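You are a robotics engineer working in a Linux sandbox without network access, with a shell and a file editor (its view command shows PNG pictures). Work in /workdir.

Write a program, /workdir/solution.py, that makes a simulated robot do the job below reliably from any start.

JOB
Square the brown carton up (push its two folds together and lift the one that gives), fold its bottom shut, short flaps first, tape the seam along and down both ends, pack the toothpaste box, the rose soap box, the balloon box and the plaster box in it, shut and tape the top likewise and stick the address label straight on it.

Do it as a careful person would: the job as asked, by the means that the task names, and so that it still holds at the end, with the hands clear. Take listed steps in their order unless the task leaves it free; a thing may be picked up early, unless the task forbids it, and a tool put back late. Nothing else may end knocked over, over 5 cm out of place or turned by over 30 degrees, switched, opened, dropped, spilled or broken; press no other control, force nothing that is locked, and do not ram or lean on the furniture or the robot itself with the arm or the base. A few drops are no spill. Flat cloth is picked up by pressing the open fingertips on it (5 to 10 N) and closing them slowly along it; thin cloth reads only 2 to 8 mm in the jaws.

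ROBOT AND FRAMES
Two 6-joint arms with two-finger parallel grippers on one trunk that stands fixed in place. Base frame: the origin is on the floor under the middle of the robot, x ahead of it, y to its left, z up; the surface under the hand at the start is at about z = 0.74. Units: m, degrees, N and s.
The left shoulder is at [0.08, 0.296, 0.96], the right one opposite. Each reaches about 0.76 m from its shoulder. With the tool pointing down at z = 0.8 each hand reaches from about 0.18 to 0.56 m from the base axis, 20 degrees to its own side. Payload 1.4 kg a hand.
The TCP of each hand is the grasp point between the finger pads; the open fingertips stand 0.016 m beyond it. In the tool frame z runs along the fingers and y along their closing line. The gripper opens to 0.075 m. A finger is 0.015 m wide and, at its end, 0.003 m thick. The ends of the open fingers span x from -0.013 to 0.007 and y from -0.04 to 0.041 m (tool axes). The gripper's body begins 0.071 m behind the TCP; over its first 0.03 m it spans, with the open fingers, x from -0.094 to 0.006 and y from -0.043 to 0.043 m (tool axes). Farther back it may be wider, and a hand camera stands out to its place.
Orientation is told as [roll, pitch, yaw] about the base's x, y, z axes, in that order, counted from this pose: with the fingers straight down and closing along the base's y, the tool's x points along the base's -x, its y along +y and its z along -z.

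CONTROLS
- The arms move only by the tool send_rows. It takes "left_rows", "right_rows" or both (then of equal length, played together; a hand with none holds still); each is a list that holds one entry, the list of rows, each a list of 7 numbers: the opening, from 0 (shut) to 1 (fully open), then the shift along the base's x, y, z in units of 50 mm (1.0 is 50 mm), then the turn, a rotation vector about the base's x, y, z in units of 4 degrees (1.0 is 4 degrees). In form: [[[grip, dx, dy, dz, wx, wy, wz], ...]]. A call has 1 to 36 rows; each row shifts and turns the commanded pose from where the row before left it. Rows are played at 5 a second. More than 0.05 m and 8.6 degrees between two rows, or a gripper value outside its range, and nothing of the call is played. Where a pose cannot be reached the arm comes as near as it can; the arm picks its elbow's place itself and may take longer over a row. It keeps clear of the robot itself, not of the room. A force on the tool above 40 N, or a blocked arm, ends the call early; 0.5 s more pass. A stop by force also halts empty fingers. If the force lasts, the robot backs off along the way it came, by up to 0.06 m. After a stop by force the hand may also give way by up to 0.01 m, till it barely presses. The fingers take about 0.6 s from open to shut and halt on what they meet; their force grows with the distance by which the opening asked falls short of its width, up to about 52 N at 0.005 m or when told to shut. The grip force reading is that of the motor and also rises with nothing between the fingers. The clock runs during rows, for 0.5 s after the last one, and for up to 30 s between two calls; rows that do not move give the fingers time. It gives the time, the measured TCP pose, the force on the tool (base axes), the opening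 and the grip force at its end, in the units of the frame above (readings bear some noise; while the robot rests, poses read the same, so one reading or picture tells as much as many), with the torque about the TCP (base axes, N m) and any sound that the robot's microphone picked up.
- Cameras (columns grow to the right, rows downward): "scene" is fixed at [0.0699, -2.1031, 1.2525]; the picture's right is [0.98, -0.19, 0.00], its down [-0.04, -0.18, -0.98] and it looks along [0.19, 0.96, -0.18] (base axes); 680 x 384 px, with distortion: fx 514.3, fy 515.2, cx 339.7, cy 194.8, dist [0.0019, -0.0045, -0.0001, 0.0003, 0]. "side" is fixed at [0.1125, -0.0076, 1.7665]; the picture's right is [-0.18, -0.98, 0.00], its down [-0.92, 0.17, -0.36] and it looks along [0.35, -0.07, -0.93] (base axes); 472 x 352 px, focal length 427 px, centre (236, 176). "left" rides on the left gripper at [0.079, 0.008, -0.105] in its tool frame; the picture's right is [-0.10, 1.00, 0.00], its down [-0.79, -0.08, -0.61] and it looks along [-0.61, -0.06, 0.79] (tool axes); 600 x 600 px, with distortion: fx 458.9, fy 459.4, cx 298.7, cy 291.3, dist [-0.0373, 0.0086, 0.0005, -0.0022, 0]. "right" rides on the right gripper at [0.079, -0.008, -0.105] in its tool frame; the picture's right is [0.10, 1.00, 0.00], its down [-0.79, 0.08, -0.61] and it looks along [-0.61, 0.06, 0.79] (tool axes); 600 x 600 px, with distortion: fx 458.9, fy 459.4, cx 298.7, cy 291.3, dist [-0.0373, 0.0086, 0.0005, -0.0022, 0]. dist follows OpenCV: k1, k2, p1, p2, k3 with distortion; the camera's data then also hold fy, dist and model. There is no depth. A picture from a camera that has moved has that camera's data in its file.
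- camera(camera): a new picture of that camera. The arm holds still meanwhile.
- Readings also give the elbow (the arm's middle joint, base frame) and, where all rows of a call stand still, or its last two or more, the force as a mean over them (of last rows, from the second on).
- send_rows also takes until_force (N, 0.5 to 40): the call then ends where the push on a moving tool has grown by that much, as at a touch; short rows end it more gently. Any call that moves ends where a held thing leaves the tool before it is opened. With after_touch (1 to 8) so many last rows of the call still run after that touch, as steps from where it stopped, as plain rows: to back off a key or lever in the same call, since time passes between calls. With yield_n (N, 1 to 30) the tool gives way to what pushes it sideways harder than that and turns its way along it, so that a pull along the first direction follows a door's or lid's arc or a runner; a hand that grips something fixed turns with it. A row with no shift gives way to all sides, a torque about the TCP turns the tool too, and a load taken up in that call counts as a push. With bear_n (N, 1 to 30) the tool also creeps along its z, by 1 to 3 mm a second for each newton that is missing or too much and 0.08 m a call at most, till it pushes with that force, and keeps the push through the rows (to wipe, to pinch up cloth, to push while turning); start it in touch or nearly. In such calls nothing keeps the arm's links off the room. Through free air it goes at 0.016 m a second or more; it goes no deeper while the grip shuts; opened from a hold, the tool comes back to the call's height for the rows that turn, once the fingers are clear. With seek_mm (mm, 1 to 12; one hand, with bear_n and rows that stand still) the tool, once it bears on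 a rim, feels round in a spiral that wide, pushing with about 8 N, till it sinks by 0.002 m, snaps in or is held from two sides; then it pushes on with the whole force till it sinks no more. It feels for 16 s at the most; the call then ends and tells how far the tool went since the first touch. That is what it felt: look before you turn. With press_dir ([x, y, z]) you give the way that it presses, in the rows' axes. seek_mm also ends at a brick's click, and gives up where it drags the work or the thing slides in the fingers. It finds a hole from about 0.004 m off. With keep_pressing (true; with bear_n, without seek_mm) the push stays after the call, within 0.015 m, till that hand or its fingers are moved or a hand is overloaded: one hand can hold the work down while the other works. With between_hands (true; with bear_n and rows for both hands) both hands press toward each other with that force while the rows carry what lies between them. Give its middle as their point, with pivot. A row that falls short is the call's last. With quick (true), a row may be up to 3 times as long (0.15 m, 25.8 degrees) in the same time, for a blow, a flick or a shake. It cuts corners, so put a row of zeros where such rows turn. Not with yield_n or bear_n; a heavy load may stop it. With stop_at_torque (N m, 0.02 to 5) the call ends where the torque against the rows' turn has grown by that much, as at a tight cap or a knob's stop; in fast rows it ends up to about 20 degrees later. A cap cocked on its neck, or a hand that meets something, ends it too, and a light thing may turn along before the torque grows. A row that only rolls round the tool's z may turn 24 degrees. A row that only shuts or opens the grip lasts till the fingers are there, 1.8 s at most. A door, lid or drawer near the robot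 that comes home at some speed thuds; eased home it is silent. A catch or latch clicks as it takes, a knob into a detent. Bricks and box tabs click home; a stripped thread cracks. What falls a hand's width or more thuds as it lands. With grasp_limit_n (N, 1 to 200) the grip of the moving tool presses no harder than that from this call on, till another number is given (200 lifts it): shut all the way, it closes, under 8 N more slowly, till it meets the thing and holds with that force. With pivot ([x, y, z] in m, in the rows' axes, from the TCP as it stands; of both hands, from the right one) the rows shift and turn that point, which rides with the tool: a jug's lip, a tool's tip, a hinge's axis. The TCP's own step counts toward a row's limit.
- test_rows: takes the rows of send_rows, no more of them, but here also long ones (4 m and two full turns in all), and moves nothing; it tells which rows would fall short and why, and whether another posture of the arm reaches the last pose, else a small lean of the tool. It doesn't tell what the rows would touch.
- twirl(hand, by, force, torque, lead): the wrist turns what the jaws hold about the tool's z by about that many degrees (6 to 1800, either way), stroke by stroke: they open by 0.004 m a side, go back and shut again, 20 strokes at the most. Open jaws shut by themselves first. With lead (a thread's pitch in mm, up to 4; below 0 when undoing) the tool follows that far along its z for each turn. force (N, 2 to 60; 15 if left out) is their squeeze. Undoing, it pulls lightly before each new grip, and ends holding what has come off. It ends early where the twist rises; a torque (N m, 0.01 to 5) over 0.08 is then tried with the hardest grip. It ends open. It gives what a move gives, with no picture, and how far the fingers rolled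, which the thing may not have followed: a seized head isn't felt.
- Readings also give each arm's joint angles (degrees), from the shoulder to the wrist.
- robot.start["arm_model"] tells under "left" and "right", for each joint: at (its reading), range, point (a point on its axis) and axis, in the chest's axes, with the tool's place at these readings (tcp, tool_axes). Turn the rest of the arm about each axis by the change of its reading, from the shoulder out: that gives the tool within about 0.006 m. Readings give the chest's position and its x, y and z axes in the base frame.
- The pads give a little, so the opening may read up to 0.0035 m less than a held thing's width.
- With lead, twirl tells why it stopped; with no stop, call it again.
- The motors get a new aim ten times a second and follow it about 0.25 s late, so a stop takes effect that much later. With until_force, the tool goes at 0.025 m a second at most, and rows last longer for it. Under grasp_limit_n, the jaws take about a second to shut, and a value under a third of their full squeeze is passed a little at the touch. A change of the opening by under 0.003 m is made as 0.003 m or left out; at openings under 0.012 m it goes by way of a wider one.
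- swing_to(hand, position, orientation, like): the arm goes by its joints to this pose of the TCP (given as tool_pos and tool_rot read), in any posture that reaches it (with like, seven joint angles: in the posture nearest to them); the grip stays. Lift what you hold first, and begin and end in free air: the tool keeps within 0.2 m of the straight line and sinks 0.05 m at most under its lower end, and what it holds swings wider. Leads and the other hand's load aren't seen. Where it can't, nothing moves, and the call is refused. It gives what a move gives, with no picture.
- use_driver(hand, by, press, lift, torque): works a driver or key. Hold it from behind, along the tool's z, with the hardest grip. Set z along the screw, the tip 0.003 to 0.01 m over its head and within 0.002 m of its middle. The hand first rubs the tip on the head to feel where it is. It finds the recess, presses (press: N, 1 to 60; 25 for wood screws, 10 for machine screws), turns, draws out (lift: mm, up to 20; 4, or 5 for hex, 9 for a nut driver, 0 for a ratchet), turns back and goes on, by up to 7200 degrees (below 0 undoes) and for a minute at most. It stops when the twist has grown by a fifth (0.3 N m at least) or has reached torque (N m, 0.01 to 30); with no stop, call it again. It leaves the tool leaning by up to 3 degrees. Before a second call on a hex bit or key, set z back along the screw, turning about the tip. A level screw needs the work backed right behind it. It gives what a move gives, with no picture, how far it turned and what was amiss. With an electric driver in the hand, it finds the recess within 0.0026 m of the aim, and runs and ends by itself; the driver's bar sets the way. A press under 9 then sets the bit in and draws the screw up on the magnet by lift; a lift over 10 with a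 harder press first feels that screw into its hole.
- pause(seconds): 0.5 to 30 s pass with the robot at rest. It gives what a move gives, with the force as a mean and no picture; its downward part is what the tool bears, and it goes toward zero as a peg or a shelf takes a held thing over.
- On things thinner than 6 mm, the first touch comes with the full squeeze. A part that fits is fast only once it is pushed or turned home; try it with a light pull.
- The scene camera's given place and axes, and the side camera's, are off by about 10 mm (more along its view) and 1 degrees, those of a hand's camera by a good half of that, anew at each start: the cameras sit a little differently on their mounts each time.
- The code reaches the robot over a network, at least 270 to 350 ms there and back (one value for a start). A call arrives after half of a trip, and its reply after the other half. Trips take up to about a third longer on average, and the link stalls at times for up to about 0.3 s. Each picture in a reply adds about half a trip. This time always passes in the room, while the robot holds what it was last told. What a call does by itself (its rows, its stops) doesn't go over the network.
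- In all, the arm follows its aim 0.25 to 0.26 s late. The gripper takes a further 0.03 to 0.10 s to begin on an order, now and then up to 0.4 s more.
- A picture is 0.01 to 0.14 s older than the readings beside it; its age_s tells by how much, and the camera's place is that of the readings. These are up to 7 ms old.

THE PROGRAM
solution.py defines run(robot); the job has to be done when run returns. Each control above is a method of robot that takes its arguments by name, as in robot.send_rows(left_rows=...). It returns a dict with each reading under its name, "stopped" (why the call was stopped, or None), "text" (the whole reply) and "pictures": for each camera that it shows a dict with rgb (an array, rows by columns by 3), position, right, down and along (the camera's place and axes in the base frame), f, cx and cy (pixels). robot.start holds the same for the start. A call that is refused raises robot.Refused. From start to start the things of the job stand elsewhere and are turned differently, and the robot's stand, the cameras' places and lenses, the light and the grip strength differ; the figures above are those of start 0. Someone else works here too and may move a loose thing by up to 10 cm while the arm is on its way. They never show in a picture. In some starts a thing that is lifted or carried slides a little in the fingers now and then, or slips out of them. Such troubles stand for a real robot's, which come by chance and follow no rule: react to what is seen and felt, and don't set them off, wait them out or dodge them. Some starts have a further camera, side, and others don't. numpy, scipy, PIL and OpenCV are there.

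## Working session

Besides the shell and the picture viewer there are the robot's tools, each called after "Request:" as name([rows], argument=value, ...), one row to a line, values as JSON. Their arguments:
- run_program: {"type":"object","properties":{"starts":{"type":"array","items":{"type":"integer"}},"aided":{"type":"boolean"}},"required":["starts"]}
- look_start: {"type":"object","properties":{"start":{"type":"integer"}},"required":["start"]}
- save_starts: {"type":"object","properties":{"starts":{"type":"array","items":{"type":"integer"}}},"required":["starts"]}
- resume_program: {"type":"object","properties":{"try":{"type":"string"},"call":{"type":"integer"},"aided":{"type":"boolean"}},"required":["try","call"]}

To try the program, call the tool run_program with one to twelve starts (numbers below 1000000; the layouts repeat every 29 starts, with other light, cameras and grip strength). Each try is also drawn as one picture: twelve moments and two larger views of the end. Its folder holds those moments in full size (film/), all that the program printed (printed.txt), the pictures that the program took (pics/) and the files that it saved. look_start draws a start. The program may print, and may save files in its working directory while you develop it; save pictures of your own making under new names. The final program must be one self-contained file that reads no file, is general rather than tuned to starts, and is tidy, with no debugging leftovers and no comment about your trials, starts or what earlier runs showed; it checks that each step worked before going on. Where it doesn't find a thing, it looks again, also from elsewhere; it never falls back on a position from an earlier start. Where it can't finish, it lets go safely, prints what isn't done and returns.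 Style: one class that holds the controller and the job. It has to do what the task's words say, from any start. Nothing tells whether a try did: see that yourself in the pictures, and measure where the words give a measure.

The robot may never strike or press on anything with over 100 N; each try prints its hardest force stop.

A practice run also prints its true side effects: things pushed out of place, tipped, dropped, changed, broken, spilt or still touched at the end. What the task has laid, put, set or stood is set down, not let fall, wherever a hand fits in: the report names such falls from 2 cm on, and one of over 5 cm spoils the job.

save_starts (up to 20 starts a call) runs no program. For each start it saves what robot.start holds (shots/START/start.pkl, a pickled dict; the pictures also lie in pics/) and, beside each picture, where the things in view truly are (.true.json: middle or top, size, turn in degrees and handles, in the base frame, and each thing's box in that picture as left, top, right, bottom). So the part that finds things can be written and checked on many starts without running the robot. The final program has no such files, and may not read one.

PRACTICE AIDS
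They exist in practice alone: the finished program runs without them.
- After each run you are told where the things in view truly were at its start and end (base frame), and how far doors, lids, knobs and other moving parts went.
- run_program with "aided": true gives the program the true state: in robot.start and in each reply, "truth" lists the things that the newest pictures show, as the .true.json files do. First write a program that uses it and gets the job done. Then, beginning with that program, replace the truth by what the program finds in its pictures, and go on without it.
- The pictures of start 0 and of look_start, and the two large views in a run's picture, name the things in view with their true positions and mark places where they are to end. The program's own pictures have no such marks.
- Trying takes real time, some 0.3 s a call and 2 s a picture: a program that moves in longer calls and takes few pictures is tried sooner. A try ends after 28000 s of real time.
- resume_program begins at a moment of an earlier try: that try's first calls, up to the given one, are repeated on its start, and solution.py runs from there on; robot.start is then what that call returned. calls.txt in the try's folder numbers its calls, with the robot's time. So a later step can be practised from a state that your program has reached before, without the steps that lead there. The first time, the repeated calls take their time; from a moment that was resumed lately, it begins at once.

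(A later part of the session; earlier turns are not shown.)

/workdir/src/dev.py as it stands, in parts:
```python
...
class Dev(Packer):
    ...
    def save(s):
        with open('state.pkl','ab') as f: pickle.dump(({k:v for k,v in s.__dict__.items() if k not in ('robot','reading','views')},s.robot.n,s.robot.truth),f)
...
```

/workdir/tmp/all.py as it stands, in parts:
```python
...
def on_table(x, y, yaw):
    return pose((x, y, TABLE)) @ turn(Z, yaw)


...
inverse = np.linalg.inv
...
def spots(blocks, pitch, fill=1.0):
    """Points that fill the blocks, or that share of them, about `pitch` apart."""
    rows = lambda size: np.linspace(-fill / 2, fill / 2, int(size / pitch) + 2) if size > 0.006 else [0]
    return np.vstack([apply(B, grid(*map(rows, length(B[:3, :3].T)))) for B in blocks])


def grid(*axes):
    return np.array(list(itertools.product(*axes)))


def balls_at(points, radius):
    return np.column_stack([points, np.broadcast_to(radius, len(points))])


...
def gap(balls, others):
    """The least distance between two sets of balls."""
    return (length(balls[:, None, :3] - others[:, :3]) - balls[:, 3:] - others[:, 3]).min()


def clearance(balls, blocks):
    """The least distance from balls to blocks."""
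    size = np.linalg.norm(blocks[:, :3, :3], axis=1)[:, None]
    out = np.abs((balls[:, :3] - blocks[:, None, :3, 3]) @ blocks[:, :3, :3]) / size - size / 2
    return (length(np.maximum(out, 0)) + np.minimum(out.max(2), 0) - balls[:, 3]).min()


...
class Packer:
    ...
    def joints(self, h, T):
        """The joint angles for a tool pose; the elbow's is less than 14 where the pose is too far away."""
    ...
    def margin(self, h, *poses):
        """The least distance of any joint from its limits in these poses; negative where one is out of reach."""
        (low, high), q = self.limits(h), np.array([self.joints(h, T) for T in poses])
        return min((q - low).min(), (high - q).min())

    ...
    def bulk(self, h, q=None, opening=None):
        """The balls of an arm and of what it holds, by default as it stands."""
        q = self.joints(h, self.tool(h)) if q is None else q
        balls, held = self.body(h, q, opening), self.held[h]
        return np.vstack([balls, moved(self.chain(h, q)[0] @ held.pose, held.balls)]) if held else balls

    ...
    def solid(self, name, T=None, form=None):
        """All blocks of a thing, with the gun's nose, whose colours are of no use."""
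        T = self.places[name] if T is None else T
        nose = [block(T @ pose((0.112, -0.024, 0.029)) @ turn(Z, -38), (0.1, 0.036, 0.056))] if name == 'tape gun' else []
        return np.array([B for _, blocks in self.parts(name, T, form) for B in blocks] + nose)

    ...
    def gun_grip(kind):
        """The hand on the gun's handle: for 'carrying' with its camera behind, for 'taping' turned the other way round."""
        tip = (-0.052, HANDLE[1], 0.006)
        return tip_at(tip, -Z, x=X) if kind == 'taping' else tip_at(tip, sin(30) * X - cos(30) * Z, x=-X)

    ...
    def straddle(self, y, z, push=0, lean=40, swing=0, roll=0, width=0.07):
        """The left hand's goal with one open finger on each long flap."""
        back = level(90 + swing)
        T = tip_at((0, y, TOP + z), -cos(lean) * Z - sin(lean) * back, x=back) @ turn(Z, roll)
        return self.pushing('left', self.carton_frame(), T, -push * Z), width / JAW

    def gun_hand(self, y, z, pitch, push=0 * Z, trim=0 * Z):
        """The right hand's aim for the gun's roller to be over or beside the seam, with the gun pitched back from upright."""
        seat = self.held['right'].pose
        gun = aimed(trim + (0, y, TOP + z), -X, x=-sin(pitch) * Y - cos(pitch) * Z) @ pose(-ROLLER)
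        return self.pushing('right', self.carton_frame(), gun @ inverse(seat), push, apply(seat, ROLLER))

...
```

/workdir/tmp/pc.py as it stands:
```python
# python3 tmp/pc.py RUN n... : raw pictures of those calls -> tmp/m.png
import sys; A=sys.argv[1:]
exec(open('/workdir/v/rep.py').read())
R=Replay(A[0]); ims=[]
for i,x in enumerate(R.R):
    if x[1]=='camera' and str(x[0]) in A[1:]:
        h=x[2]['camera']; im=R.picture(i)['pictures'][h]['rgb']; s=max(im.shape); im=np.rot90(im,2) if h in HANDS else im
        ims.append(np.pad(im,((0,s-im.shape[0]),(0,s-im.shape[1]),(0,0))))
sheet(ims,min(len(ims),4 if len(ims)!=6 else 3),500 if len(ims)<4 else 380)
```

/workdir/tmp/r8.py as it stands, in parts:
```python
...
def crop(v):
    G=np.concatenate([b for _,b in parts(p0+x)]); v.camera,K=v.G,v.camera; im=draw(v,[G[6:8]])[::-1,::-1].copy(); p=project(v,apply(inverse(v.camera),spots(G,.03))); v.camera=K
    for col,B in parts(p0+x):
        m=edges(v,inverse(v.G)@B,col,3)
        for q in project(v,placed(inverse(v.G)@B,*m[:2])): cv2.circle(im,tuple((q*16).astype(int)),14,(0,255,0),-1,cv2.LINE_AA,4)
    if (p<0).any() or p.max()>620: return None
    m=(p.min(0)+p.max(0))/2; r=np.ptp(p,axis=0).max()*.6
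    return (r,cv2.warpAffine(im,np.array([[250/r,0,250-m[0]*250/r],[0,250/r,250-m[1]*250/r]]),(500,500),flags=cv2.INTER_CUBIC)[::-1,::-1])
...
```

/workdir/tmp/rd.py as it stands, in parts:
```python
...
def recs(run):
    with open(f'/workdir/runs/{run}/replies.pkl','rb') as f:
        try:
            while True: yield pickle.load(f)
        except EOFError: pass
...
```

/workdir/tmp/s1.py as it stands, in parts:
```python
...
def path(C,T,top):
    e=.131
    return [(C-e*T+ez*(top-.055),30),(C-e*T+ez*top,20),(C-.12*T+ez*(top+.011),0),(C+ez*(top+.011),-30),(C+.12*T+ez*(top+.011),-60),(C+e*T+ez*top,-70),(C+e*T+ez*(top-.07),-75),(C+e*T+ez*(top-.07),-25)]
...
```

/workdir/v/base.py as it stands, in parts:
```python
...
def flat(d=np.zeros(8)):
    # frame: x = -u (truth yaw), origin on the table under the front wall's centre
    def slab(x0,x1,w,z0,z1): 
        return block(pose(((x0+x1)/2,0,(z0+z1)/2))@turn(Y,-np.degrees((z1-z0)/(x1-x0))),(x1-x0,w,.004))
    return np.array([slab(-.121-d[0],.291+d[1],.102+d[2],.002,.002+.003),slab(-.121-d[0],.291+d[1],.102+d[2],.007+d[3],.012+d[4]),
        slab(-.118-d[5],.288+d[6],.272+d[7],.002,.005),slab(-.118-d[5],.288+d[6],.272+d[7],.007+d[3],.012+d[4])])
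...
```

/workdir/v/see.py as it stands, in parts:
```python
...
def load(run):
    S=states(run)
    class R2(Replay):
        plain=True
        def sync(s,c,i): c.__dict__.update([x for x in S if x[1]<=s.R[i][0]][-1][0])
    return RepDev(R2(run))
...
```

```bash
cd /workdir
python3 - <<'E'
import sys; sys.path.insert(0,'tmp'); from rd import recs
for run,a,b in (('080_start26',186,200),('080_start6',198,206),('073_start3',201,204)):
    for n,name,kw,r in recs(run):
        if a<=n<=b:
            if 'right_force' in r and run[-1]=='6' and run[-2]=='t': print(n,r['right_tool_pos'],r['right_gripper_width'],r['right_force'])
            for t in r.get('truth') or []:
                if 'gun' in t['name'] or 'plaster' in t['name'] and run[-2]=='t': print(run,n,kw,{k:v for k,v in t.items() if k in('centre','yaw','tilt','handles')})
E
python3 tmp/pc.py 080_start26 188 189 205 206; cp tmp/m.png tmp/m1.png;  python3 tmp/pc.py 080_start6 202 203; python3 -c "
from PIL import Image; a=Image.open('/workdir/tmp/m1.png'); b=Image.open('/workdir/tmp/m.png'); m=Image.new('RGB',(1520,600)); m.paste(a.crop((0,0,1520,290)),(0,0)); m.paste(b.resize((760,380)).crop((0,0,760,300)),(0,295)); m.save('/workdir/tmp/m.png')"
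```

```text
080_start26 186 {'left_rows': [[[0.9333333333333335, -0.03299389432221411, 0.047162837004948166, -0.14426465342371353, 0.2757437294857368, 0.20745722304213726, 0.014438312072684078], [0.9333333333333335, -0.03309895860910905, 0.04726617839247327, -0.14431005932544538, 0.2757909462450768, 0.20749399013037198, 0.014436317772992745], [0.9333333333333335, -0.03320353232130313, 0.04736908993988709, -0.14434995166381137, 0.2758369935412348, 0.20752838002577353, 0.0144334034066392], [0.9333333333333335, -0.03330823710292141, 0.04747219669008318, -0.1443849780927553, 0.27588222666520096, 0.20756083319067475, 0.014429586617173334], [0.9333333333333335, -0.028959348055729306, 0.04151581447783936, -0.14831895733190104, 0.22196677421339334, 0.15773733755644484, 0.007755182882421933], [0.9333333333333335, -0.02910642766591698, 0.0416592240929925, -0.14844147249750472, 0.2220595967854742, 0.1578252944174447, 0.0077525660267796035], [0.9333333333333335, -0.029231801863639495, 0.041781416835729446, -0.14853688050954883, 0.22213606037742487, 0.15789584929717798, 0.0077490282314605615], [0.9333333333333335, -0.02934359861626268, 0.04189035450315848, -0.14861398468981601, 0.2222019193603337, 0.1579549679612055, 0.007744691023501482], [0.9333333333333335, -0.02944628398758642, 0.04199041592174879, -0.14867768774902812, 0.22226035366077995, 0.1580059627054998, 0.0077396341241696386], [0.9333333333333335, -0.029542543598636284, 0.04208423760007074, -0.14873097102476862, 0.2223132770903724, 0.1580508403338531, 0.007733915326537825], [0.9333333333333335, -0.029634103234206233, 0.042173516523392185, -0.14877576588704589, 0.22236191198957614, 0.1580908943440303, 0.007727579866312487], [0.9333333333333335, -0.058525420247398374, 0.08423709278431613, -0.08290684384335334, 0.30959311447689786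, 0.20498202418045325, 0.03901067730529631], [0.9333333333333335, -0.058600979475171844, 0.0843164795429785, -0.08287940502526236, 0.3096307195627868, 0.2049797543318118, 0.03899127157417426], [0.9333333333333335, -0.05867445029044127, 0.0843939901698193, -0.08284893716719477, 0.30966792837287316, 0.20497661789053764, 0.038971109517810326]]]} {'centre': [0.534, -0.356, 1.117], 'yaw': 71.0, 'tilt': 92, 'handles': [[0.527, -0.345, 1.212]]}
080_start26 198 {'left_rows': [[[1.0, -0.4377935018787982, -0.32387483318346105, 0.4625131543246397, 0.980207989097927, 0.4818462906729591, 0.9627427950729218], [1.0, -0.45209005613179754, -0.28089640588009873, 0.43788689716388607, 0.8188704540407343, 0.3622090316546504, 1.1298646294052592], [1.0, -0.4584353952197906, -0.23337925356860426, 0.41460525820453675, 0.6288680385600229, 0.26379073053270535, 1.2751959957481631], [1.0, -0.4568575652972062, -0.18198028113061623, 0.39367855314110134, 0.41532050174514007, 0.18980107469069893, 1.3969813950854368], [1.0, -0.4477647851783495, -0.12735690853088014, 0.37577084998237975, 0.18374943626594656, 0.14246277575639527, 1.4939006912999515], [1.0, -0.4318582422248929, -0.07010080773064864, 0.3610960127664331, -0.06012001958895744, 0.12298482027503961, 1.5650913830456512], [1.0, -0.4100091808389994, -0.010714546616187731, 0.3493545103923612, -0.31055655424903456, 0.13157390121189957, 1.6101637653182115], [1.0, -0.3831234629104113, 0.050362750599233924, 0.33972056969685305, -0.5620123610544508, 0.16748310297237348, 1.6292080884138012], [1.0, -0.3520185150222016, 0.11268437631735254, 0.3308844789833554, -0.8092982858773747, 0.22909560443457333, 1.6227927105501165], [1.0, 0.0, 0.0, 0.0, 0.0, 0.0, 0.0]]]} {'centre': [0.485, -0.589, 0.767], 'yaw': 127.0, 'tilt': 175, 'handles': [[0.527, -0.674, 0.759]]}
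080_start26 199 {'camera': 'left'} {'centre': [0.485, -0.589, 0.767], 'yaw': 127.0, 'tilt': 175, 'handles': [[0.527, -0.674, 0.759]]}
080_start26 200 {'right_rows': [[[0.0, 0.076537255896304, -0.007092354648625676, 0.10651422777027353, -1.109666670337481, -0.425085790889673, 0.4850134440527985], [0.0, 0.0744701983028162, -0.004137816204577982, 0.098943861356795, -1.0989566952405454, -0.43808600088534844, 0.4996692988070354], [0.0, 0.0723487176027382, -0.0018037994563802062, 0.09117599700145806, -1.0890395116814664, -0.4504144570926108, 0.5146039626227754], [0.0, 0.07021422779154629, -0.00011069024459686716, 0.08324931353741238, -1.0799307703518597, -0.46210010983946787, 0.5298108287425269], [0.0, 0.068110094423115, 0.0009233556370047413, 0.07520482478332813, -1.0716357878820024, -0.47316278046449195, 0.5452805995655354], [0.0, 0.06608159364532074, 0.0012828856969504532, 0.06708649721687276, -1.0641505207163418, -0.48361262448736764, 0.5610003375423125], [0.0, 0.06417576331223973, 0.0009557974132101688, 0.058941823697278295, -1.057462635619824, -0.49344984533412517, 0.576952537412241], [0.0, 0.06244112192403728, -6.585924297475287e-05, 0.05082231562103523, -1.0515526479998574, -0.5026646704869833, 0.593114238597204], [0.0, 0.060927235117760326, -0.0017849491727406352, 0.04278387573394493, -1.0463950971234421, -0.5112375978297424, 0.6094561977483675], [0.0, 0.05968411477831337, -0.0041982232751258675, 0.03488701458776333, -1.0419597258442037, -0.519139915029848, 0.6259421426664277], [0.0, 0.05876144259704508, -0.0072952350369270835, 0.027196875565467238, -1.038212631809914, -0.5263344890264956, 0.6425281299397387], [0.0, 0.0582076180421609, -0.011057251519253075, 0.01978303677407034, -1.0351173574765933, -0.5327768161357427, 0.6591620294997056], [0.0, 0.05806864009103241,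 -0.015456213887496961, 0.012719063168744604, -1.0326358877598698, -0.5384163160648352, 0.675783159682116], [0.0, 0.05838684245712655, -0.02045380735077096, 0.006081789229264167, -1.0307295269228787, -0.543197845456166, 0.69232209609897], [0.0, 0.059199513033985074, -0.02600070306773783, -4.967853197257455e-05, -1.0293596303777504, -0.547063398730863, 0.7087006764581872], [0.0, 0.0, 0.0, 0.0, 0.0, 0.0, 0.0], [0.0, 0.02039117664652812, -0.031180045029314263, -0.07530021430713685, -0.9034563084445899, -0.6876606542592693, 0.7192813936262662], [0.0, 0.022575255540836503, -0.03840722274967123, -0.0810503134129581, -0.9044974820042011, -0.6884444398873527, 0.734723580903052], [0.0, 0.025346763564575436, -0.046012462901900975, -0.08625552077241583, -0.9058255440411633, -0.6889398206135104, 0.7502348300805529], [0.0, 0.0287216226765874, -0.05392953624205998, -0.09085215087502707, -0.9073899277951639, -0.6890787963187669, 0.7657597863295604], [0.0, 0.03270883723211493, -0.06208290346959355, -0.09477849537657512, -0.90914201812799, -0.6887943336921186, 0.7812387621639229], [0.0, 0.03730943319229518, -0.07038803104902347, -0.09797633864167654, -0.9110354921450646, -0.6880215551578404, 0.7966082886565489], [0.0, 0.04251551243707352, -0.07875203145556675, -0.10039258666501905, -0.9130265786120368, -0.6866989049684317, 0.8118017593715772], [0.0, 0.04830947296807664, -0.08707464124888209, -0.10198095648314531, -0.9150742390834868, -0.6847692657364417, 0.8267501619699783], [0.0, 0.05466344348930785, -0.09524953656682822, -0.10270366466146097, -0.9171402765684195, -0.6821809988334214, 0.8413828896008564], [0.0, 0.06153897571138156, -0.1031659703590404, -0.10253304708845334, -0.9191893801829959, -0.6788888831682875, 0.8556286212267793], [0.0, 0.06888702972895899, -0.11071069968199732, -0.10145303881356149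, -0.9211891164414756, -0.6748549288816227, 0.8694162570741182], [0.0, 0.0766482771733279, -0.11777015554044423, -0.099460442587751, -0.9231098794947723, -0.670049045435826, 0.8826758925926552], [0.0, 0.08475373395936958, -0.1242327930544751, -0.0965659184930967, -0.9249248136409443, -0.6644495473613031, 0.895339811813124], [0.0, 0.09312571996040186, -0.12999154716326622, -0.09279463472540606, -0.9266097217398069, -0.6580434854146842, 0.9073434789579122], [0.0, 0.10167912765596698, -0.1349463095815695, -0.08818653109520902, -0.9281429727406573, -0.6508267959510764, 0.9186265057438444], [0.0, 0.11032296663432195, -0.13900633710765664, -0.08279616171412485, -0.9295054203950828, -0.6428042667047855, 0.9291335711379134], [0.0, 0.11896213676841239, -0.14209250022023445, -0.07669210092700052, -0.9306803434352161, -0.6339893226873029, 0.9388152704867958], [0.0, 0.1274993708715455, -0.14413928449713564, -0.06995591588103256, -0.9316534151556809, -0.624403641306489, 0.947628871990326], [0.0, 0.1358372785142603, -0.14509646571310042, -0.06268072905210254, -0.932412707578899, -0.6140766108516789, 0.9555389604358376], [0.0, 0.14388041709888055, -0.14493039216398662, -0.054969413340812956, -0.9329487323689033, -0.6030446509479866, 0.9625179509083553]]]} {'centre': [0.485, -0.589, 0.767], 'yaw': 127.0, 'tilt': 175, 'handles': [[0.527, -0.674, 0.759]]}
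198 [0.3373, -0.2161, 0.7661] 0.0494 [1.7, 0.6, 1.1]
080_start6 198 {'right_rows': [[[0.0, 0.0, 0.0, 0.0, 0.0, 0.0, 0.0], [0.0, 0.0, 0.0, 0.0, 0.0, 0.0, 0.0]]], 'grasp_limit_n': 9} {'centre': [0.336, -0.22, 0.753], 'yaw': -94.0, 'tilt': 0}
080_start6 198 {'right_rows': [[[0.0, 0.0, 0.0, 0.0, 0.0, 0.0, 0.0], [0.0, 0.0, 0.0, 0.0, 0.0, 0.0, 0.0]]], 'grasp_limit_n': 9} {'centre': [0.484, -0.291, 0.769], 'yaw': 10.0, 'tilt': 0, 'handles': [[0.395, -0.324, 0.769]]}
199 [0.338, -0.2156, 0.8228] 0.0494 [0.5, -0.4, -1.2]
080_start6 199 {'right_rows': [[[0.0, 0.007810849423054433, -0.009215708109088783, 0.3058281415540076, -0.034558855818954994, -0.014337063139063867, -0.00015525750171195676], [0.0, 0.005025215554641527, -0.0009676095944677332, 0.30015156958914213, 0.0016534061382831675, -0.0038209830488672037, 1.4379558691337809e-05], [0.0, 0.004811102151871527, -0.0010681879723906107, 0.3002997067960278, 0.0015514755517434785, -0.003611351769094335, 1.3497421741505127e-05], [0.0, 0.004567056740168995, -0.0011823463376031684, 0.300417254235521, 0.0014348886939771126, -0.003369345648071479, 1.2488781833029659e-05]]]} {'centre': [0.336, -0.219, 0.81], 'yaw': -94.0, 'tilt': 0}
080_start6 199 {'right_rows': [[[0.0, 0.007810849423054433, -0.009215708109088783, 0.3058281415540076, -0.034558855818954994, -0.014337063139063867, -0.00015525750171195676], [0.0, 0.005025215554641527, -0.0009676095944677332, 0.30015156958914213, 0.0016534061382831675, -0.0038209830488672037, 1.4379558691337809e-05], [0.0, 0.004811102151871527, -0.0010681879723906107, 0.3002997067960278, 0.0015514755517434785, -0.003611351769094335, 1.3497421741505127e-05], [0.0, 0.004567056740168995, -0.0011823463376031684, 0.300417254235521, 0.0014348886939771126, -0.003369345648071479, 1.2488781833029659e-05]]]} {'centre':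 [0.484, -0.291, 0.769], 'yaw': 10.0, 'tilt': 0, 'handles': [[0.395, -0.324, 0.769]]}
200 [0.5642, -0.4448, 0.9113] 0.0494 [2.2, -1.4, 0.2]
080_start6 200 {'right_rows': [[[0.0, 0.12285899291907931, -0.06003233824008525, 0.058380679238936306, -0.018045040210002788, -0.11236224570492563, -1.3763143157308952], [0.0, 0.12128915703232157, -0.06017488863769849, 0.057447224933160346, -0.012768205109795953, -0.11451038124158455, -1.3765150768352605], [0.0, 0.12020328983664008, -0.06033030203928036, 0.05647342728124949, -0.007596366192156834, -0.11692336991447208, -1.3766647902029396], [0.0, 0.11959194592413347, -0.06056276064021815, 0.05547079822705969, -0.00253868364331296, -0.11959784876647475, -1.3767638874435588], [0.0, 0.11943874069656801, -0.060934995988550233, 0.05445090173154199, 0.0023957810962070857, -0.12253015453892668, -1.3768127152655671], [0.0, 0.11972052512712161, -0.061507606065733245, 0.053425253967516184, 0.00719807185656641, -0.12571632519767187, -1.3768115333314281], [0.0, 0.12040762679673467, -0.062338392132846865, 0.05240522379743151, 0.011859344272084807, -0.1291521015422859, -1.3767605129558884], [0.0, 0.12146415512215292, -0.06348172149015008, 0.05140193423135875, 0.01637087235716682, -0.13283292891468226, -1.376659736651307], [0.0, 0.12284836814514644, -0.06498792209391757, 0.050426165559007696, 0.020724055157717577, -0.1367539590256941, -1.376509198517132], [0.0, 0.12451309772277597, -0.06690271472723719, 0.04948826084280711, 0.02491042350770473, -0.14091005192218195, -1.376308805464014], [0.0, 0.12640622944629754, -0.06926668813164949, 0.048598034452729255, 0.028921646919282378, -0.14529577811955063, -1.3760583792566223], [0.0, 0.12847123312792808, -0.07211482217405751, 0.047764684312427974, 0.032749540631291284, -0.14990542092869658, -1.3757576593527059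], [0.0, 0.13064773922820683, -0.07547606375022942, 0.046996708514412955, 0.03638607283769293, -0.15473297900765914, -1.375406306510515], [0.0, 0.13287215615975567, -0.07937295971095049, 0.046301826945782665, 0.03982337211433355, -0.15977216917149267, -1.3750039071307567], [0.0, 0.13507832299608835, -0.08382135064266105, 0.04568690854768853, 0.04305373505783376, -0.16501642949604461, -1.3745499782941393], [0.0, 0.13719819174168535, -0.08883012884011054, 0.045157904808779126, 0.046069634146449295, -0.17045892275185992, -1.3740439734506573], [0.0, 0.13916253298648762, -0.09440106327720854, 0.04471979006523519, 0.04886372582761319, -0.17609254020742027, -1.3734852887122184], [0.0, 0.14090165847654657, -0.10052869381500074, 0.04437650914912661, 0.05142885883219544, -0.18190990584064054, -1.3728732696960273], [0.0, 0.14234615388936778, -0.10720029628504824, 0.04413093288887948, 0.053758082709468684, -0.18790338099792886, -1.3722072188623435], [0.0, 0.143427614910987, -0.1143959194559463, 0.04398482192341957, 0.05584465657165006, -0.19406506954075972, -1.3714864032868805], [0.0, 0.14407937957576666, -0.12208849423378076, 0.04393879924309285, 0.05768205803039412, -0.200386823517603, -1.3707100628049764], [0.0, 0.14423724975588637, -0.13024401476855796, 0.04399233181588302, 0.05926399230163889, -0.2068602493990405, -1.3698774184622202], [0.0, 0.14384019467656772, -0.138821790443856, 0.04414372159684543, 0.06058440144898878, -0.21347671490975867, -1.3689876812038067], [0.0, 0.14283102939234515, -0.14777476702162673, 0.044390106152023545, 0.06163747372923512, -0.2202273564901555, -1.3680400607333685], [0.0, 0.14115706128845718, -0.1570499145056059, 0.04472746905605396, 0.062417652997616674, -0.22710308741455532, -1.3670337744703749], [0.0, 0.13877069787587182, -0.16658867858275084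, 0.045150660144412935, 0.06291964812419154, -0.2340946065893058, -1.3659680565345498], [0.0, 0.13563000942691028, -0.17632749181012097, 0.04565342561907881, 0.06313844236707858, -0.2411924080483594, -1.364842166685113], [0.0, 0.13169924035349556, -0.18619834004422797, 0.04622844791970282, 0.06306930264285587, -0.24838679115726164, -1.3636553991427556], [0.0, 0.1269492636599634, -0.1961293789692975, 0.04686739518219518, 0.06270778862997893, -0.2556678715293915, -1.3624070912226687], [0.0, 0.12135797330593778, -0.20604559497994557, 0.04756098001501119, 0.06204976163662082, -0.26302559265023207, -1.3610966317080333], [0.0, 0.1149106098887942, -0.21586950412131545, 0.04829902723028301, 0.06109139316177913, -0.270449738197428, -1.3597234688946187], [0.0, 0.10760001569475985, -0.22552188229504333, 0.04907055007411287, 0.05982917307584943, -0.2779299450340652, -1.3582871182394956], [0.0, 0.0994268158680911, -0.2349225195112581, 0.04986383440948927, 0.05825991734616721, -0.28545571684415977, -1.3567871695488345], [0.0, 0.09039952320089917, -0.24399099061294116, 0.05066653021756684, 0.05638077523288099, -0.29301643836913727, -1.3552232936433042], [0.0, 0.0805345648442346, -0.2526474346269436, 0.051465749699304286, 0.054189235882465304, -0.300601390193517, -1.3535952484427545], [0.0, 0.0698562300753025, -0.2608133347121855, 0.052248171182676106, 0.05168313424829098, -0.30819976401922894, -1.351902884415895]]]} {'centre': [0.567, -0.45, 0.899], 'yaw': 67.0, 'tilt': 14}
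080_start6 200 {'right_rows': [[[0.0, 0.12285899291907931, -0.06003233824008525, 0.058380679238936306, -0.018045040210002788, -0.11236224570492563, -1.3763143157308952], [0.0, 0.12128915703232157, -0.06017488863769849, 0.057447224933160346, -0.012768205109795953, -0.11451038124158455, -1.3765150768352605], [0.0, 0.12020328983664008, -0.06033030203928036, 0.05647342728124949, -0.007596366192156834, -0.11692336991447208, -1.3766647902029396], [0.0, 0.11959194592413347, -0.06056276064021815, 0.05547079822705969, -0.00253868364331296, -0.11959784876647475, -1.3767638874435588], [0.0, 0.11943874069656801, -0.060934995988550233, 0.05445090173154199, 0.0023957810962070857, -0.12253015453892668, -1.3768127152655671], [0.0, 0.11972052512712161, -0.061507606065733245, 0.053425253967516184, 0.00719807185656641, -0.12571632519767187, -1.3768115333314281], [0.0, 0.12040762679673467, -0.062338392132846865, 0.05240522379743151, 0.011859344272084807, -0.1291521015422859, -1.3767605129558884], [0.0, 0.12146415512215292, -0.06348172149015008, 0.05140193423135875, 0.01637087235716682, -0.13283292891468226, -1.376659736651307], [0.0, 0.12284836814514644, -0.06498792209391757, 0.050426165559007696, 0.020724055157717577, -0.1367539590256941, -1.376509198517132], [0.0, 0.12451309772277597, -0.06690271472723719, 0.04948826084280711, 0.02491042350770473, -0.14091005192218195, -1.376308805464014], [0.0, 0.12640622944629754, -0.06926668813164949, 0.048598034452729255, 0.028921646919282378, -0.14529577811955063, -1.3760583792566223], [0.0, 0.12847123312792808, -0.07211482217405751, 0.047764684312427974, 0.032749540631291284, -0.14990542092869658, -1.3757576593527059], [0.0, 0.13064773922820683, -0.07547606375022942, 0.046996708514412955, 0.03638607283769293, -0.15473297900765914, -1.375406306510515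], [0.0, 0.13287215615975567, -0.07937295971095049, 0.046301826945782665, 0.03982337211433355, -0.15977216917149267, -1.3750039071307567], [0.0, 0.13507832299608835, -0.08382135064266105, 0.04568690854768853, 0.04305373505783376, -0.16501642949604461, -1.3745499782941393], [0.0, 0.13719819174168535, -0.08883012884011054, 0.045157904808779126, 0.046069634146449295, -0.17045892275185992, -1.3740439734506573], [0.0, 0.13916253298648762, -0.09440106327720854, 0.04471979006523519, 0.04886372582761319, -0.17609254020742027, -1.3734852887122184], [0.0, 0.14090165847654657, -0.10052869381500074, 0.04437650914912661, 0.05142885883219544, -0.18190990584064054, -1.3728732696960273], [0.0, 0.14234615388936778, -0.10720029628504824, 0.04413093288887948, 0.053758082709468684, -0.18790338099792886, -1.3722072188623435], [0.0, 0.143427614910987, -0.1143959194559463, 0.04398482192341957, 0.05584465657165006, -0.19406506954075972, -1.3714864032868805], [0.0, 0.14407937957576666, -0.12208849423378076, 0.04393879924309285, 0.05768205803039412, -0.200386823517603, -1.3707100628049764], [0.0, 0.14423724975588637, -0.13024401476855796, 0.04399233181588302, 0.05926399230163889, -0.2068602493990405, -1.3698774184622202], [0.0, 0.14384019467656772, -0.138821790443856, 0.04414372159684543, 0.06058440144898878, -0.21347671490975867, -1.3689876812038067], [0.0, 0.14283102939234515, -0.14777476702162673, 0.044390106152023545, 0.06163747372923512, -0.2202273564901555, -1.3680400607333685], [0.0, 0.14115706128845718, -0.1570499145056059, 0.04472746905605396, 0.062417652997616674, -0.22710308741455532, -1.3670337744703749], [0.0, 0.13877069787587182, -0.16658867858275084, 0.045150660144412935, 0.06291964812419154, -0.2340946065893058, -1.3659680565345498], [0.0, 0.13563000942691028, -0.17632749181012097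, 0.04565342561907881, 0.06313844236707858, -0.2411924080483594, -1.364842166685113], [0.0, 0.13169924035349556, -0.18619834004422797, 0.04622844791970282, 0.06306930264285587, -0.24838679115726164, -1.3636553991427556], [0.0, 0.1269492636599634, -0.1961293789692975, 0.04686739518219518, 0.06270778862997893, -0.2556678715293915, -1.3624070912226687], [0.0, 0.12135797330593778, -0.20604559497994557, 0.04756098001501119, 0.06204976163662082, -0.26302559265023207, -1.3610966317080333], [0.0, 0.1149106098887942, -0.21586950412131545, 0.04829902723028301, 0.06109139316177913, -0.270449738197428, -1.3597234688946187], [0.0, 0.10760001569475985, -0.22552188229504333, 0.04907055007411287, 0.05982917307584943, -0.2779299450340652, -1.3582871182394956], [0.0, 0.0994268158680911, -0.2349225195112581, 0.04986383440948927, 0.05825991734616721, -0.28545571684415977, -1.3567871695488345], [0.0, 0.09039952320089917, -0.24399099061294116, 0.05066653021756684, 0.05638077523288099, -0.29301643836913727, -1.3552232936433042], [0.0, 0.0805345648442346, -0.2526474346269436, 0.051465749699304286, 0.054189235882465304, -0.300601390193517, -1.3535952484427545], [0.0, 0.0698562300753025, -0.2608133347121855, 0.052248171182676106, 0.05168313424829098, -0.30819976401922894, -1.351902884415895]]]} {'centre': [0.484, -0.291, 0.769], 'yaw': 10.0, 'tilt': 0, 'handles': [[0.395, -0.324, 0.769]]}
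201 [0.551, -0.4021, 0.8238] 0.0189 [0.3, -0.2, -0.1]
080_start6 201 {'right_rows': [[[0.0, 0.058396539113581, -0.26841229058446103, 0.05300014797059882, 0.04886065627276424, -0.31580067835734865, -1.3501461493453237], [0.0, 0.04619503385237422, -0.2753707753034751, 0.05370782120373452, 0.045720343270356824, -0.32339319455769894, -1.348325092363205], [0.0, 0.033298492245876776, -0.2816188684125531, 0.054357235760851275, 0.04226109545854243, -0.3309663330876799, -1.3464398672182518], [0.0, 0.0, 0.0, 0.0, 0.0, 0.0, 0.0], [0.0, -0.02365205363417555, 0.3379640910750925, -0.40513130343016845, 0.6728217693013518, 0.4033372909928208, 0.4680260610261008], [0.0, -0.0548934381313293, 0.34351411480683214, -0.39430191719637575, 0.6730711395419153, 0.40807659115829675, 0.4484985311518791], [0.0, -0.08571615418863532, 0.34729447102874733, -0.38193648432712557, 0.6725787166443015, 0.4131165796924244, 0.42840964705742274], [0.0, -0.11595165589791678, 0.34931503492285687, -0.36809786123764177, 0.6712943624554094, 0.41843665855859036, 0.40779310142669184], [0.0, -0.14543550968142194, 0.3495980072320226, -0.3528558193340059, 0.6691698416938464, 0.424013095904947, 0.38668589259700126], [0.0, 0.0, 0.0, 0.0, 0.0, 0.0, 0.0]]]} {'centre': [0.565, -0.434, 0.753], 'yaw': 59.0, 'tilt': 0}
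080_start6 201 {'right_rows': [[[0.0, 0.058396539113581, -0.26841229058446103, 0.05300014797059882, 0.04886065627276424, -0.31580067835734865, -1.3501461493453237], [0.0, 0.04619503385237422, -0.2753707753034751, 0.05370782120373452, 0.045720343270356824, -0.32339319455769894, -1.348325092363205], [0.0, 0.033298492245876776, -0.2816188684125531, 0.054357235760851275, 0.04226109545854243, -0.3309663330876799, -1.3464398672182518], [0.0, 0.0, 0.0, 0.0, 0.0, 0.0, 0.0], [0.0, -0.02365205363417555, 0.3379640910750925, -0.40513130343016845, 0.6728217693013518, 0.4033372909928208, 0.4680260610261008], [0.0, -0.0548934381313293, 0.34351411480683214, -0.39430191719637575, 0.6730711395419153, 0.40807659115829675, 0.4484985311518791], [0.0, -0.08571615418863532, 0.34729447102874733, -0.38193648432712557, 0.6725787166443015, 0.4131165796924244, 0.42840964705742274], [0.0, -0.11595165589791678, 0.34931503492285687, -0.36809786123764177, 0.6712943624554094, 0.41843665855859036, 0.40779310142669184], [0.0, -0.14543550968142194, 0.3495980072320226, -0.3528558193340059, 0.6691698416938464, 0.424013095904947, 0.38668589259700126], [0.0, 0.0, 0.0, 0.0, 0.0, 0.0, 0.0]]]} {'centre': [0.484, -0.291, 0.769], 'yaw': 10.0, 'tilt': 0, 'handles': [[0.395, -0.324, 0.769]]}
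080_start6 202 {'camera': 'side'} {'centre': [0.565, -0.434, 0.753], 'yaw': 59.0, 'tilt': 0}
080_start6 202 {'camera': 'side'} {'centre': [0.484, -0.291, 0.769], 'yaw': 10.0, 'tilt': 0, 'handles': [[0.395, -0.324, 0.769]]}
080_start6 203 {'camera': 'scene'} {'centre': [0.565, -0.434, 0.753], 'yaw': 59.0, 'tilt': 0}
080_start6 203 {'camera': 'scene'} {'centre': [0.484, -0.291, 0.769], 'yaw': 10.0, 'tilt': 0, 'handles': [[0.395, -0.324, 0.769]]}
204 [0.5511, -0.4025, 0.8242] 0.0 [0.5, -0.1, -0.5]
080_start6 204 {'left_rows': [[[1.0, -0.00040204274496358217, -0.0001835271592354193, -0.00030148534597262966, -0.0006137959026886599, 0.0013471478184229658, -1.0795843234774803e-06], [1.0, 0.0, 0.0, 0.0, 0.0, 0.0, 0.0]]]} {'centre': [0.565, -0.434, 0.753], 'yaw': 59.0, 'tilt': 0}
080_start6 204 {'left_rows': [[[1.0, -0.00040204274496358217, -0.0001835271592354193, -0.00030148534597262966, -0.0006137959026886599, 0.0013471478184229658, -1.0795843234774803e-06], [1.0, 0.0, 0.0, 0.0, 0.0, 0.0, 0.0]]]} {'centre': [0.484, -0.291, 0.769], 'yaw': 10.0, 'tilt': 0, 'handles': [[0.395, -0.324, 0.769]]}
205 [0.5511, -0.4025, 0.8241] 0.0 [0.9, -0.1, -0.1]
080_start6 205 {'left_rows': [[[1.0, -0.07735480683089713, -0.036263107449030496, 0.24222902090962783, -0.0013325908113221534, 0.002693925485316385, 7.71267150582064e-06], [1.0, -0.07733266998537602, -0.03625263981335891, 0.24214585741219263, -0.0014326280319337085, 0.002907409588665237, 7.188240947808945e-06], [1.0, -0.0773011098094667, -0.03623784141251196, 0.2420744877521841, -0.0015311136539425086, 0.0031174950947340644, 6.681923691230075e-06], [1.0, -0.07726150764696404, -0.036219352555351136, 0.2420150542271493, -0.0016291734951739655, 0.003326650500729089, 6.1875609053425035e-06], [1.0, -0.07721507349976009, -0.0361977346817699, 0.24196774316446845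, -0.0017280777693453478, 0.003537669921915064, 5.698202961236212e-06]]]} {'centre': [0.565, -0.434, 0.753], 'yaw': 59.0, 'tilt': 0}
080_start6 205 {'left_rows': [[[1.0, -0.07735480683089713, -0.036263107449030496, 0.24222902090962783, -0.0013325908113221534, 0.002693925485316385, 7.71267150582064e-06], [1.0, -0.07733266998537602, -0.03625263981335891, 0.24214585741219263, -0.0014326280319337085, 0.002907409588665237, 7.188240947808945e-06], [1.0, -0.0773011098094667, -0.03623784141251196, 0.2420744877521841, -0.0015311136539425086, 0.0031174950947340644, 6.681923691230075e-06], [1.0, -0.07726150764696404, -0.036219352555351136, 0.2420150542271493, -0.0016291734951739655, 0.003326650500729089, 6.1875609053425035e-06], [1.0, -0.07721507349976009, -0.0361977346817699, 0.24196774316446845, -0.0017280777693453478, 0.003537669921915064, 5.698202961236212e-06]]]} {'centre': [0.484, -0.291, 0.769], 'yaw': 10.0, 'tilt': 0, 'handles': [[0.395, -0.324, 0.769]]}
206 [0.5512, -0.4027, 0.8943] 0.0 [-4.2, 0.5, -0.2]
080_start6 206 {'right_rows': [[[0.0, -0.0037382860342072277, 0.0005374589225726201, 0.2758613349067529, 0.0001163310687034605, 0.011764596041227952, 0.00017576841051305007], [0.0, 0.00014992342294739558, 0.0001737689216563254, 0.2800890165556691, -0.0001186237194855711, -0.00043248404329243503, 5.979021237903214e-08], [0.0, 5.149861133091349e-05, 0.00020222398037228473, 0.280040685398395, -5.591055957338444e-05, -0.00021662237051490698, 8.919995312822215e-08], [0.0, -5.529038598073299e-05, 0.0002331065441885105, 0.27997914915347977, 2.1266521713921182e-05, 4.909143608737496e-05, 1.2517466519532658e-07], [0.0, -0.00017190609617356856, 0.000266842985277016, 0.2799008945976533, 0.00012008904763240388, 0.000389401807991922, 1.70981752788207e-07]]]} {'centre': [0.565, -0.434,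 0.753], 'yaw': 59.0, 'tilt': 0}
080_start6 206 {'right_rows': [[[0.0, -0.0037382860342072277, 0.0005374589225726201, 0.2758613349067529, 0.0001163310687034605, 0.011764596041227952, 0.00017576841051305007], [0.0, 0.00014992342294739558, 0.0001737689216563254, 0.2800890165556691, -0.0001186237194855711, -0.00043248404329243503, 5.979021237903214e-08], [0.0, 5.149861133091349e-05, 0.00020222398037228473, 0.280040685398395, -5.591055957338444e-05, -0.00021662237051490698, 8.919995312822215e-08], [0.0, -5.529038598073299e-05, 0.0002331065441885105, 0.27997914915347977, 2.1266521713921182e-05, 4.909143608737496e-05, 1.2517466519532658e-07], [0.0, -0.00017190609617356856, 0.000266842985277016, 0.2799008945976533, 0.00012008904763240388, 0.000389401807991922, 1.70981752788207e-07]]]} {'centre': [0.484, -0.291, 0.769], 'yaw': 10.0, 'tilt': 0, 'handles': [[0.395, -0.324, 0.769]]}
073_start3 201 {'right_rows': [[[0.0, -0.007492394479042819, 0.01344034471327471, 0.14199002011368034, -0.001192618451746702, -0.00843495044914266, -0.0003452267738344471], [0.0, -0.007597488962485244, 0.013445626760464346, 0.14184118379899857, -0.0011546648863327365, -0.008260603000529205, -0.0003443282175779637], [0.0, -0.007694527846702215, 0.013449369709288561, 0.14168860720047416, -0.0011179291986791928, -0.00808798504714606, -0.0003434259910299415], [0.0, -0.007783551166027358, 0.013451641699123718, 0.14153320412319648, -0.0010824418625698306, -0.007917480174181814, -0.0003425200388223608], [0.0, -0.007864676148752192, 0.013452518793448665, 0.14137579756723362, -0.0010482205181959732, -0.007749387372074077, -0.00034161033198724716], [0.0, -0.007938083188494538, 0.01345208259006192, 0.14121711882811194, -0.0010152716910974482, -0.007583927791621368, -0.0003406968637370016], [0.0, -0.008004002810904076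, 0.013450418127797237, 0.1410578086768277, -0.0009835924372810696, -0.007421251671917014, -0.0003397796454448805], [0.0, -0.008062703817768302, 0.013447612092774008, 0.14089842015446052, -0.0009531718868387282, -0.007261445195992709, -0.00033885870289378624]]]} {'centre': [0.442, -0.573, 0.753], 'yaw': -150.0, 'tilt': 0}
073_start3 202 {'camera': 'side'} {'centre': [0.442, -0.573, 0.753], 'yaw': -150.0, 'tilt': 0}
073_start3 203 {'camera': 'scene'} {'centre': [0.442, -0.573, 0.753], 'yaw': -150.0, 'tilt': 0}
```

View /workdir/tmp/m.png

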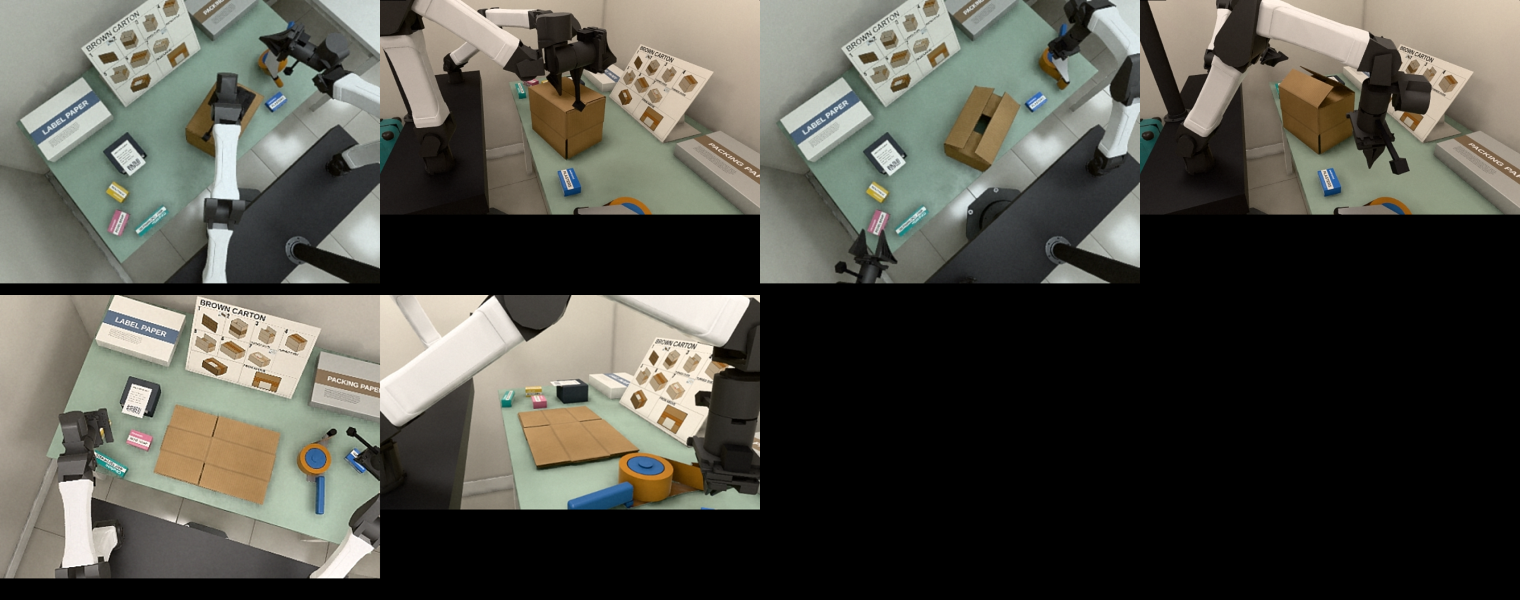

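```bash
cd /workdir
cat > tmp/s20.py <<'E'
import sys; sys.argv=['x']
exec(open('/workdir/v/nb.py').read())
class R:
    start=pickle.load(open('/workdir/shots/0/start.pkl','rb'))
c=Packer(R()); c.held['right']=SimpleNamespace(name='tape gun',pose=inverse(c.gun_grip('taping')),weight=4.7,width=.022,balls=balls_at(spots(c.solid('tape gun',np.eye(4)),.03,.9),.004)); c.opening['right']=.3
c.pushing=lambda h,K,T,*a:K@T
def arm(h,T,op=None): return c.margin(h,T),c.bulk(h,c.joints(h,T),op)
def rate(x,y,yaw,low):
    c.places['carton']=on_table(x,y,yaw); c.carton=SimpleNamespace(lying=False,shear=0,upper=np.full(4,90),lower=np.full(4,90*low)); chest=np.array(c.furniture)
    first=min(c.margin('right',*[c.gun_hand(*a) for a in ((-.19,.04,-3),(-.16,-.05,-3),(-.07,.012,3),(0,.012,40),(.145,.012,68))]),c.margin('left',c.straddle(-.03,0)[0],c.straddle(-.03,.09)[0]))
    guns={p:[arm('right',c.gun_hand(yy,z,p-l)) for yy,z,l in ((.15,-.008,0),(.16,-.058,10))] for p in (72,76,80,84,88,92)}
    gm={p:min(min(m/500,clearance(b[:-len(c.held['right'].balls)],chest)) for m,b in g) for p,g in guns.items()}
    best=(-1,)
    for k in grid((0,.03,.06),(20,30,40,50),(30,45,60,75),(0,-20,20)):
        H=[arm('left',c.straddle(k[0],z,0,*k[1:])[0],.5) for z in (0,.04)]; m=min(a[0] for a in H)/500
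        if m>best[0]:
            for p,g in guns.items():
                if gm[p]>best[0]:
                    s=min(m,gm[p],*(gap(a[1],b[1]) for a in H for b in g))
                    if s>best[0]: best=(s,p,*k)
    return first,best
for yaw in (-5,3,10,17):
    for x,y in ((.46,-.11),(.49,-.11),(.46,-.14),(.49,-.14),(.46,-.08)):
        print(yaw,x,y,*[f"| {f:.0f} gap {b[0]*1000:.0f} {np.array(b[1:]).round(2).tolist()}" for f,b in (rate(x,y,yaw,l) for l in (0,1))])
E
python3 tmp/s20.py
```

```text
-5 0.46 -0.11 | -12 gap -24 [80.0, 0.0, 20.0, 30.0, 0.0] | -12 gap -24 [72.0, 0.0, 20.0, 30.0, 0.0]
-5 0.49 -0.11 | -12 gap -24 [80.0, 0.0, 20.0, 30.0, 0.0] | -12 gap -24 [72.0, 0.0, 20.0, 30.0, 0.0]
-5 0.46 -0.14 | -12 gap -2 [72.0, 0.0, 40.0, 30.0, 0.0] | -12 gap 11 [72.0, 0.0, 30.0, 60.0, -20.0]
-5 0.49 -0.14 | -12 gap -24 [80.0, 0.0, 20.0, 30.0, 0.0] | -12 gap -24 [72.0, 0.0, 20.0, 30.0, 0.0]
-5 0.46 -0.08 | -12 gap -24 [80.0, 0.0, 20.0, 30.0, 0.0] | -12 gap -24 [72.0, 0.0, 20.0, 30.0, 0.0]
3 0.46 -0.11 | -12 gap 31 [72.0, 0.0, 40.0, 30.0, 0.0] | -12 gap 30 [72.0, 0.0, 30.0, 30.0, 0.0]
3 0.49 -0.11 | -12 gap 4 [72.0, 0.0, 40.0, 30.0, 0.0] | -12 gap 15 [72.0, 0.0, 40.0, 30.0, 0.0]
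3 0.46 -0.14 | -12 gap 32 [84.0, 0.0, 40.0, 45.0, -20.0] | -12 gap 35 [72.0, 0.0, 40.0, 30.0, -20.0]
3 0.49 -0.14 | -12 gap 45 [76.0, 0.0, 50.0, 30.0, -20.0] | -12 gap 45 [72.0, 0.0, 50.0, 30.0, -20.0]
3 0.46 -0.08 | -12 gap -24 [80.0, 0.0, 20.0, 30.0, 0.0] | 1 gap -24 [72.0, 0.0, 20.0, 30.0, 0.0]
10 0.46 -0.11 | -12 gap 14 [92.0, 0.0, 40.0, 30.0, 0.0] | 3 gap 17 [76.0, 0.0, 30.0, 30.0, 0.0]
10 0.49 -0.11 | -12 gap 27 [84.0, 0.0, 40.0, 30.0, 0.0] | -12 gap 30 [72.0, 0.0, 40.0, 30.0, 0.0]
10 0.46 -0.14 | -12 gap 16 [72.0, 0.0, 50.0, 45.0, 0.0] | -12 gap 20 [84.0, 0.0, 40.0, 30.0, 0.0]
10 0.49 -0.14 | -12 gap 29 [92.0, 0.0, 50.0, 30.0, 0.0] | -12 gap 32 [76.0, 0.0, 40.0, 30.0, 0.0]
10 0.46 -0.08 | -12 gap 13 [80.0, 0.0, 40.0, 30.0, 0.0] | 21 gap 14 [72.0, 0.0, 30.0, 30.0, 0.0]
17 0.46 -0.11 | -12 gap 4 [72.0, 0.03, 50.0, 30.0, 0.0] | 12 gap -1 [72.0, 0.0, 40.0, 30.0, 0.0]
17 0.49 -0.11 | -12 gap 13 [72.0, 0.03, 50.0, 30.0, 0.0] | -12 gap 14 [80.0, 0.0, 40.0, 30.0, 0.0]
17 0.46 -0.14 | -12 gap 17 [72.0, 0.06, 50.0, 45.0, 0.0] | -12 gap 3 [72.0, 0.0, 40.0, 30.0, 0.0]
17 0.49 -0.14 | -12 gap 22 [72.0, 0.06, 50.0, 60.0, -20.0] | -12 gap 16 [72.0, 0.0, 50.0, 30.0, 0.0]
17 0.46 -0.08 | -12 gap -5 [72.0, 0.0, 50.0, 30.0, 0.0] | 26 gap -2 [76.0, 0.0, 30.0, 30.0, 0.0]
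```

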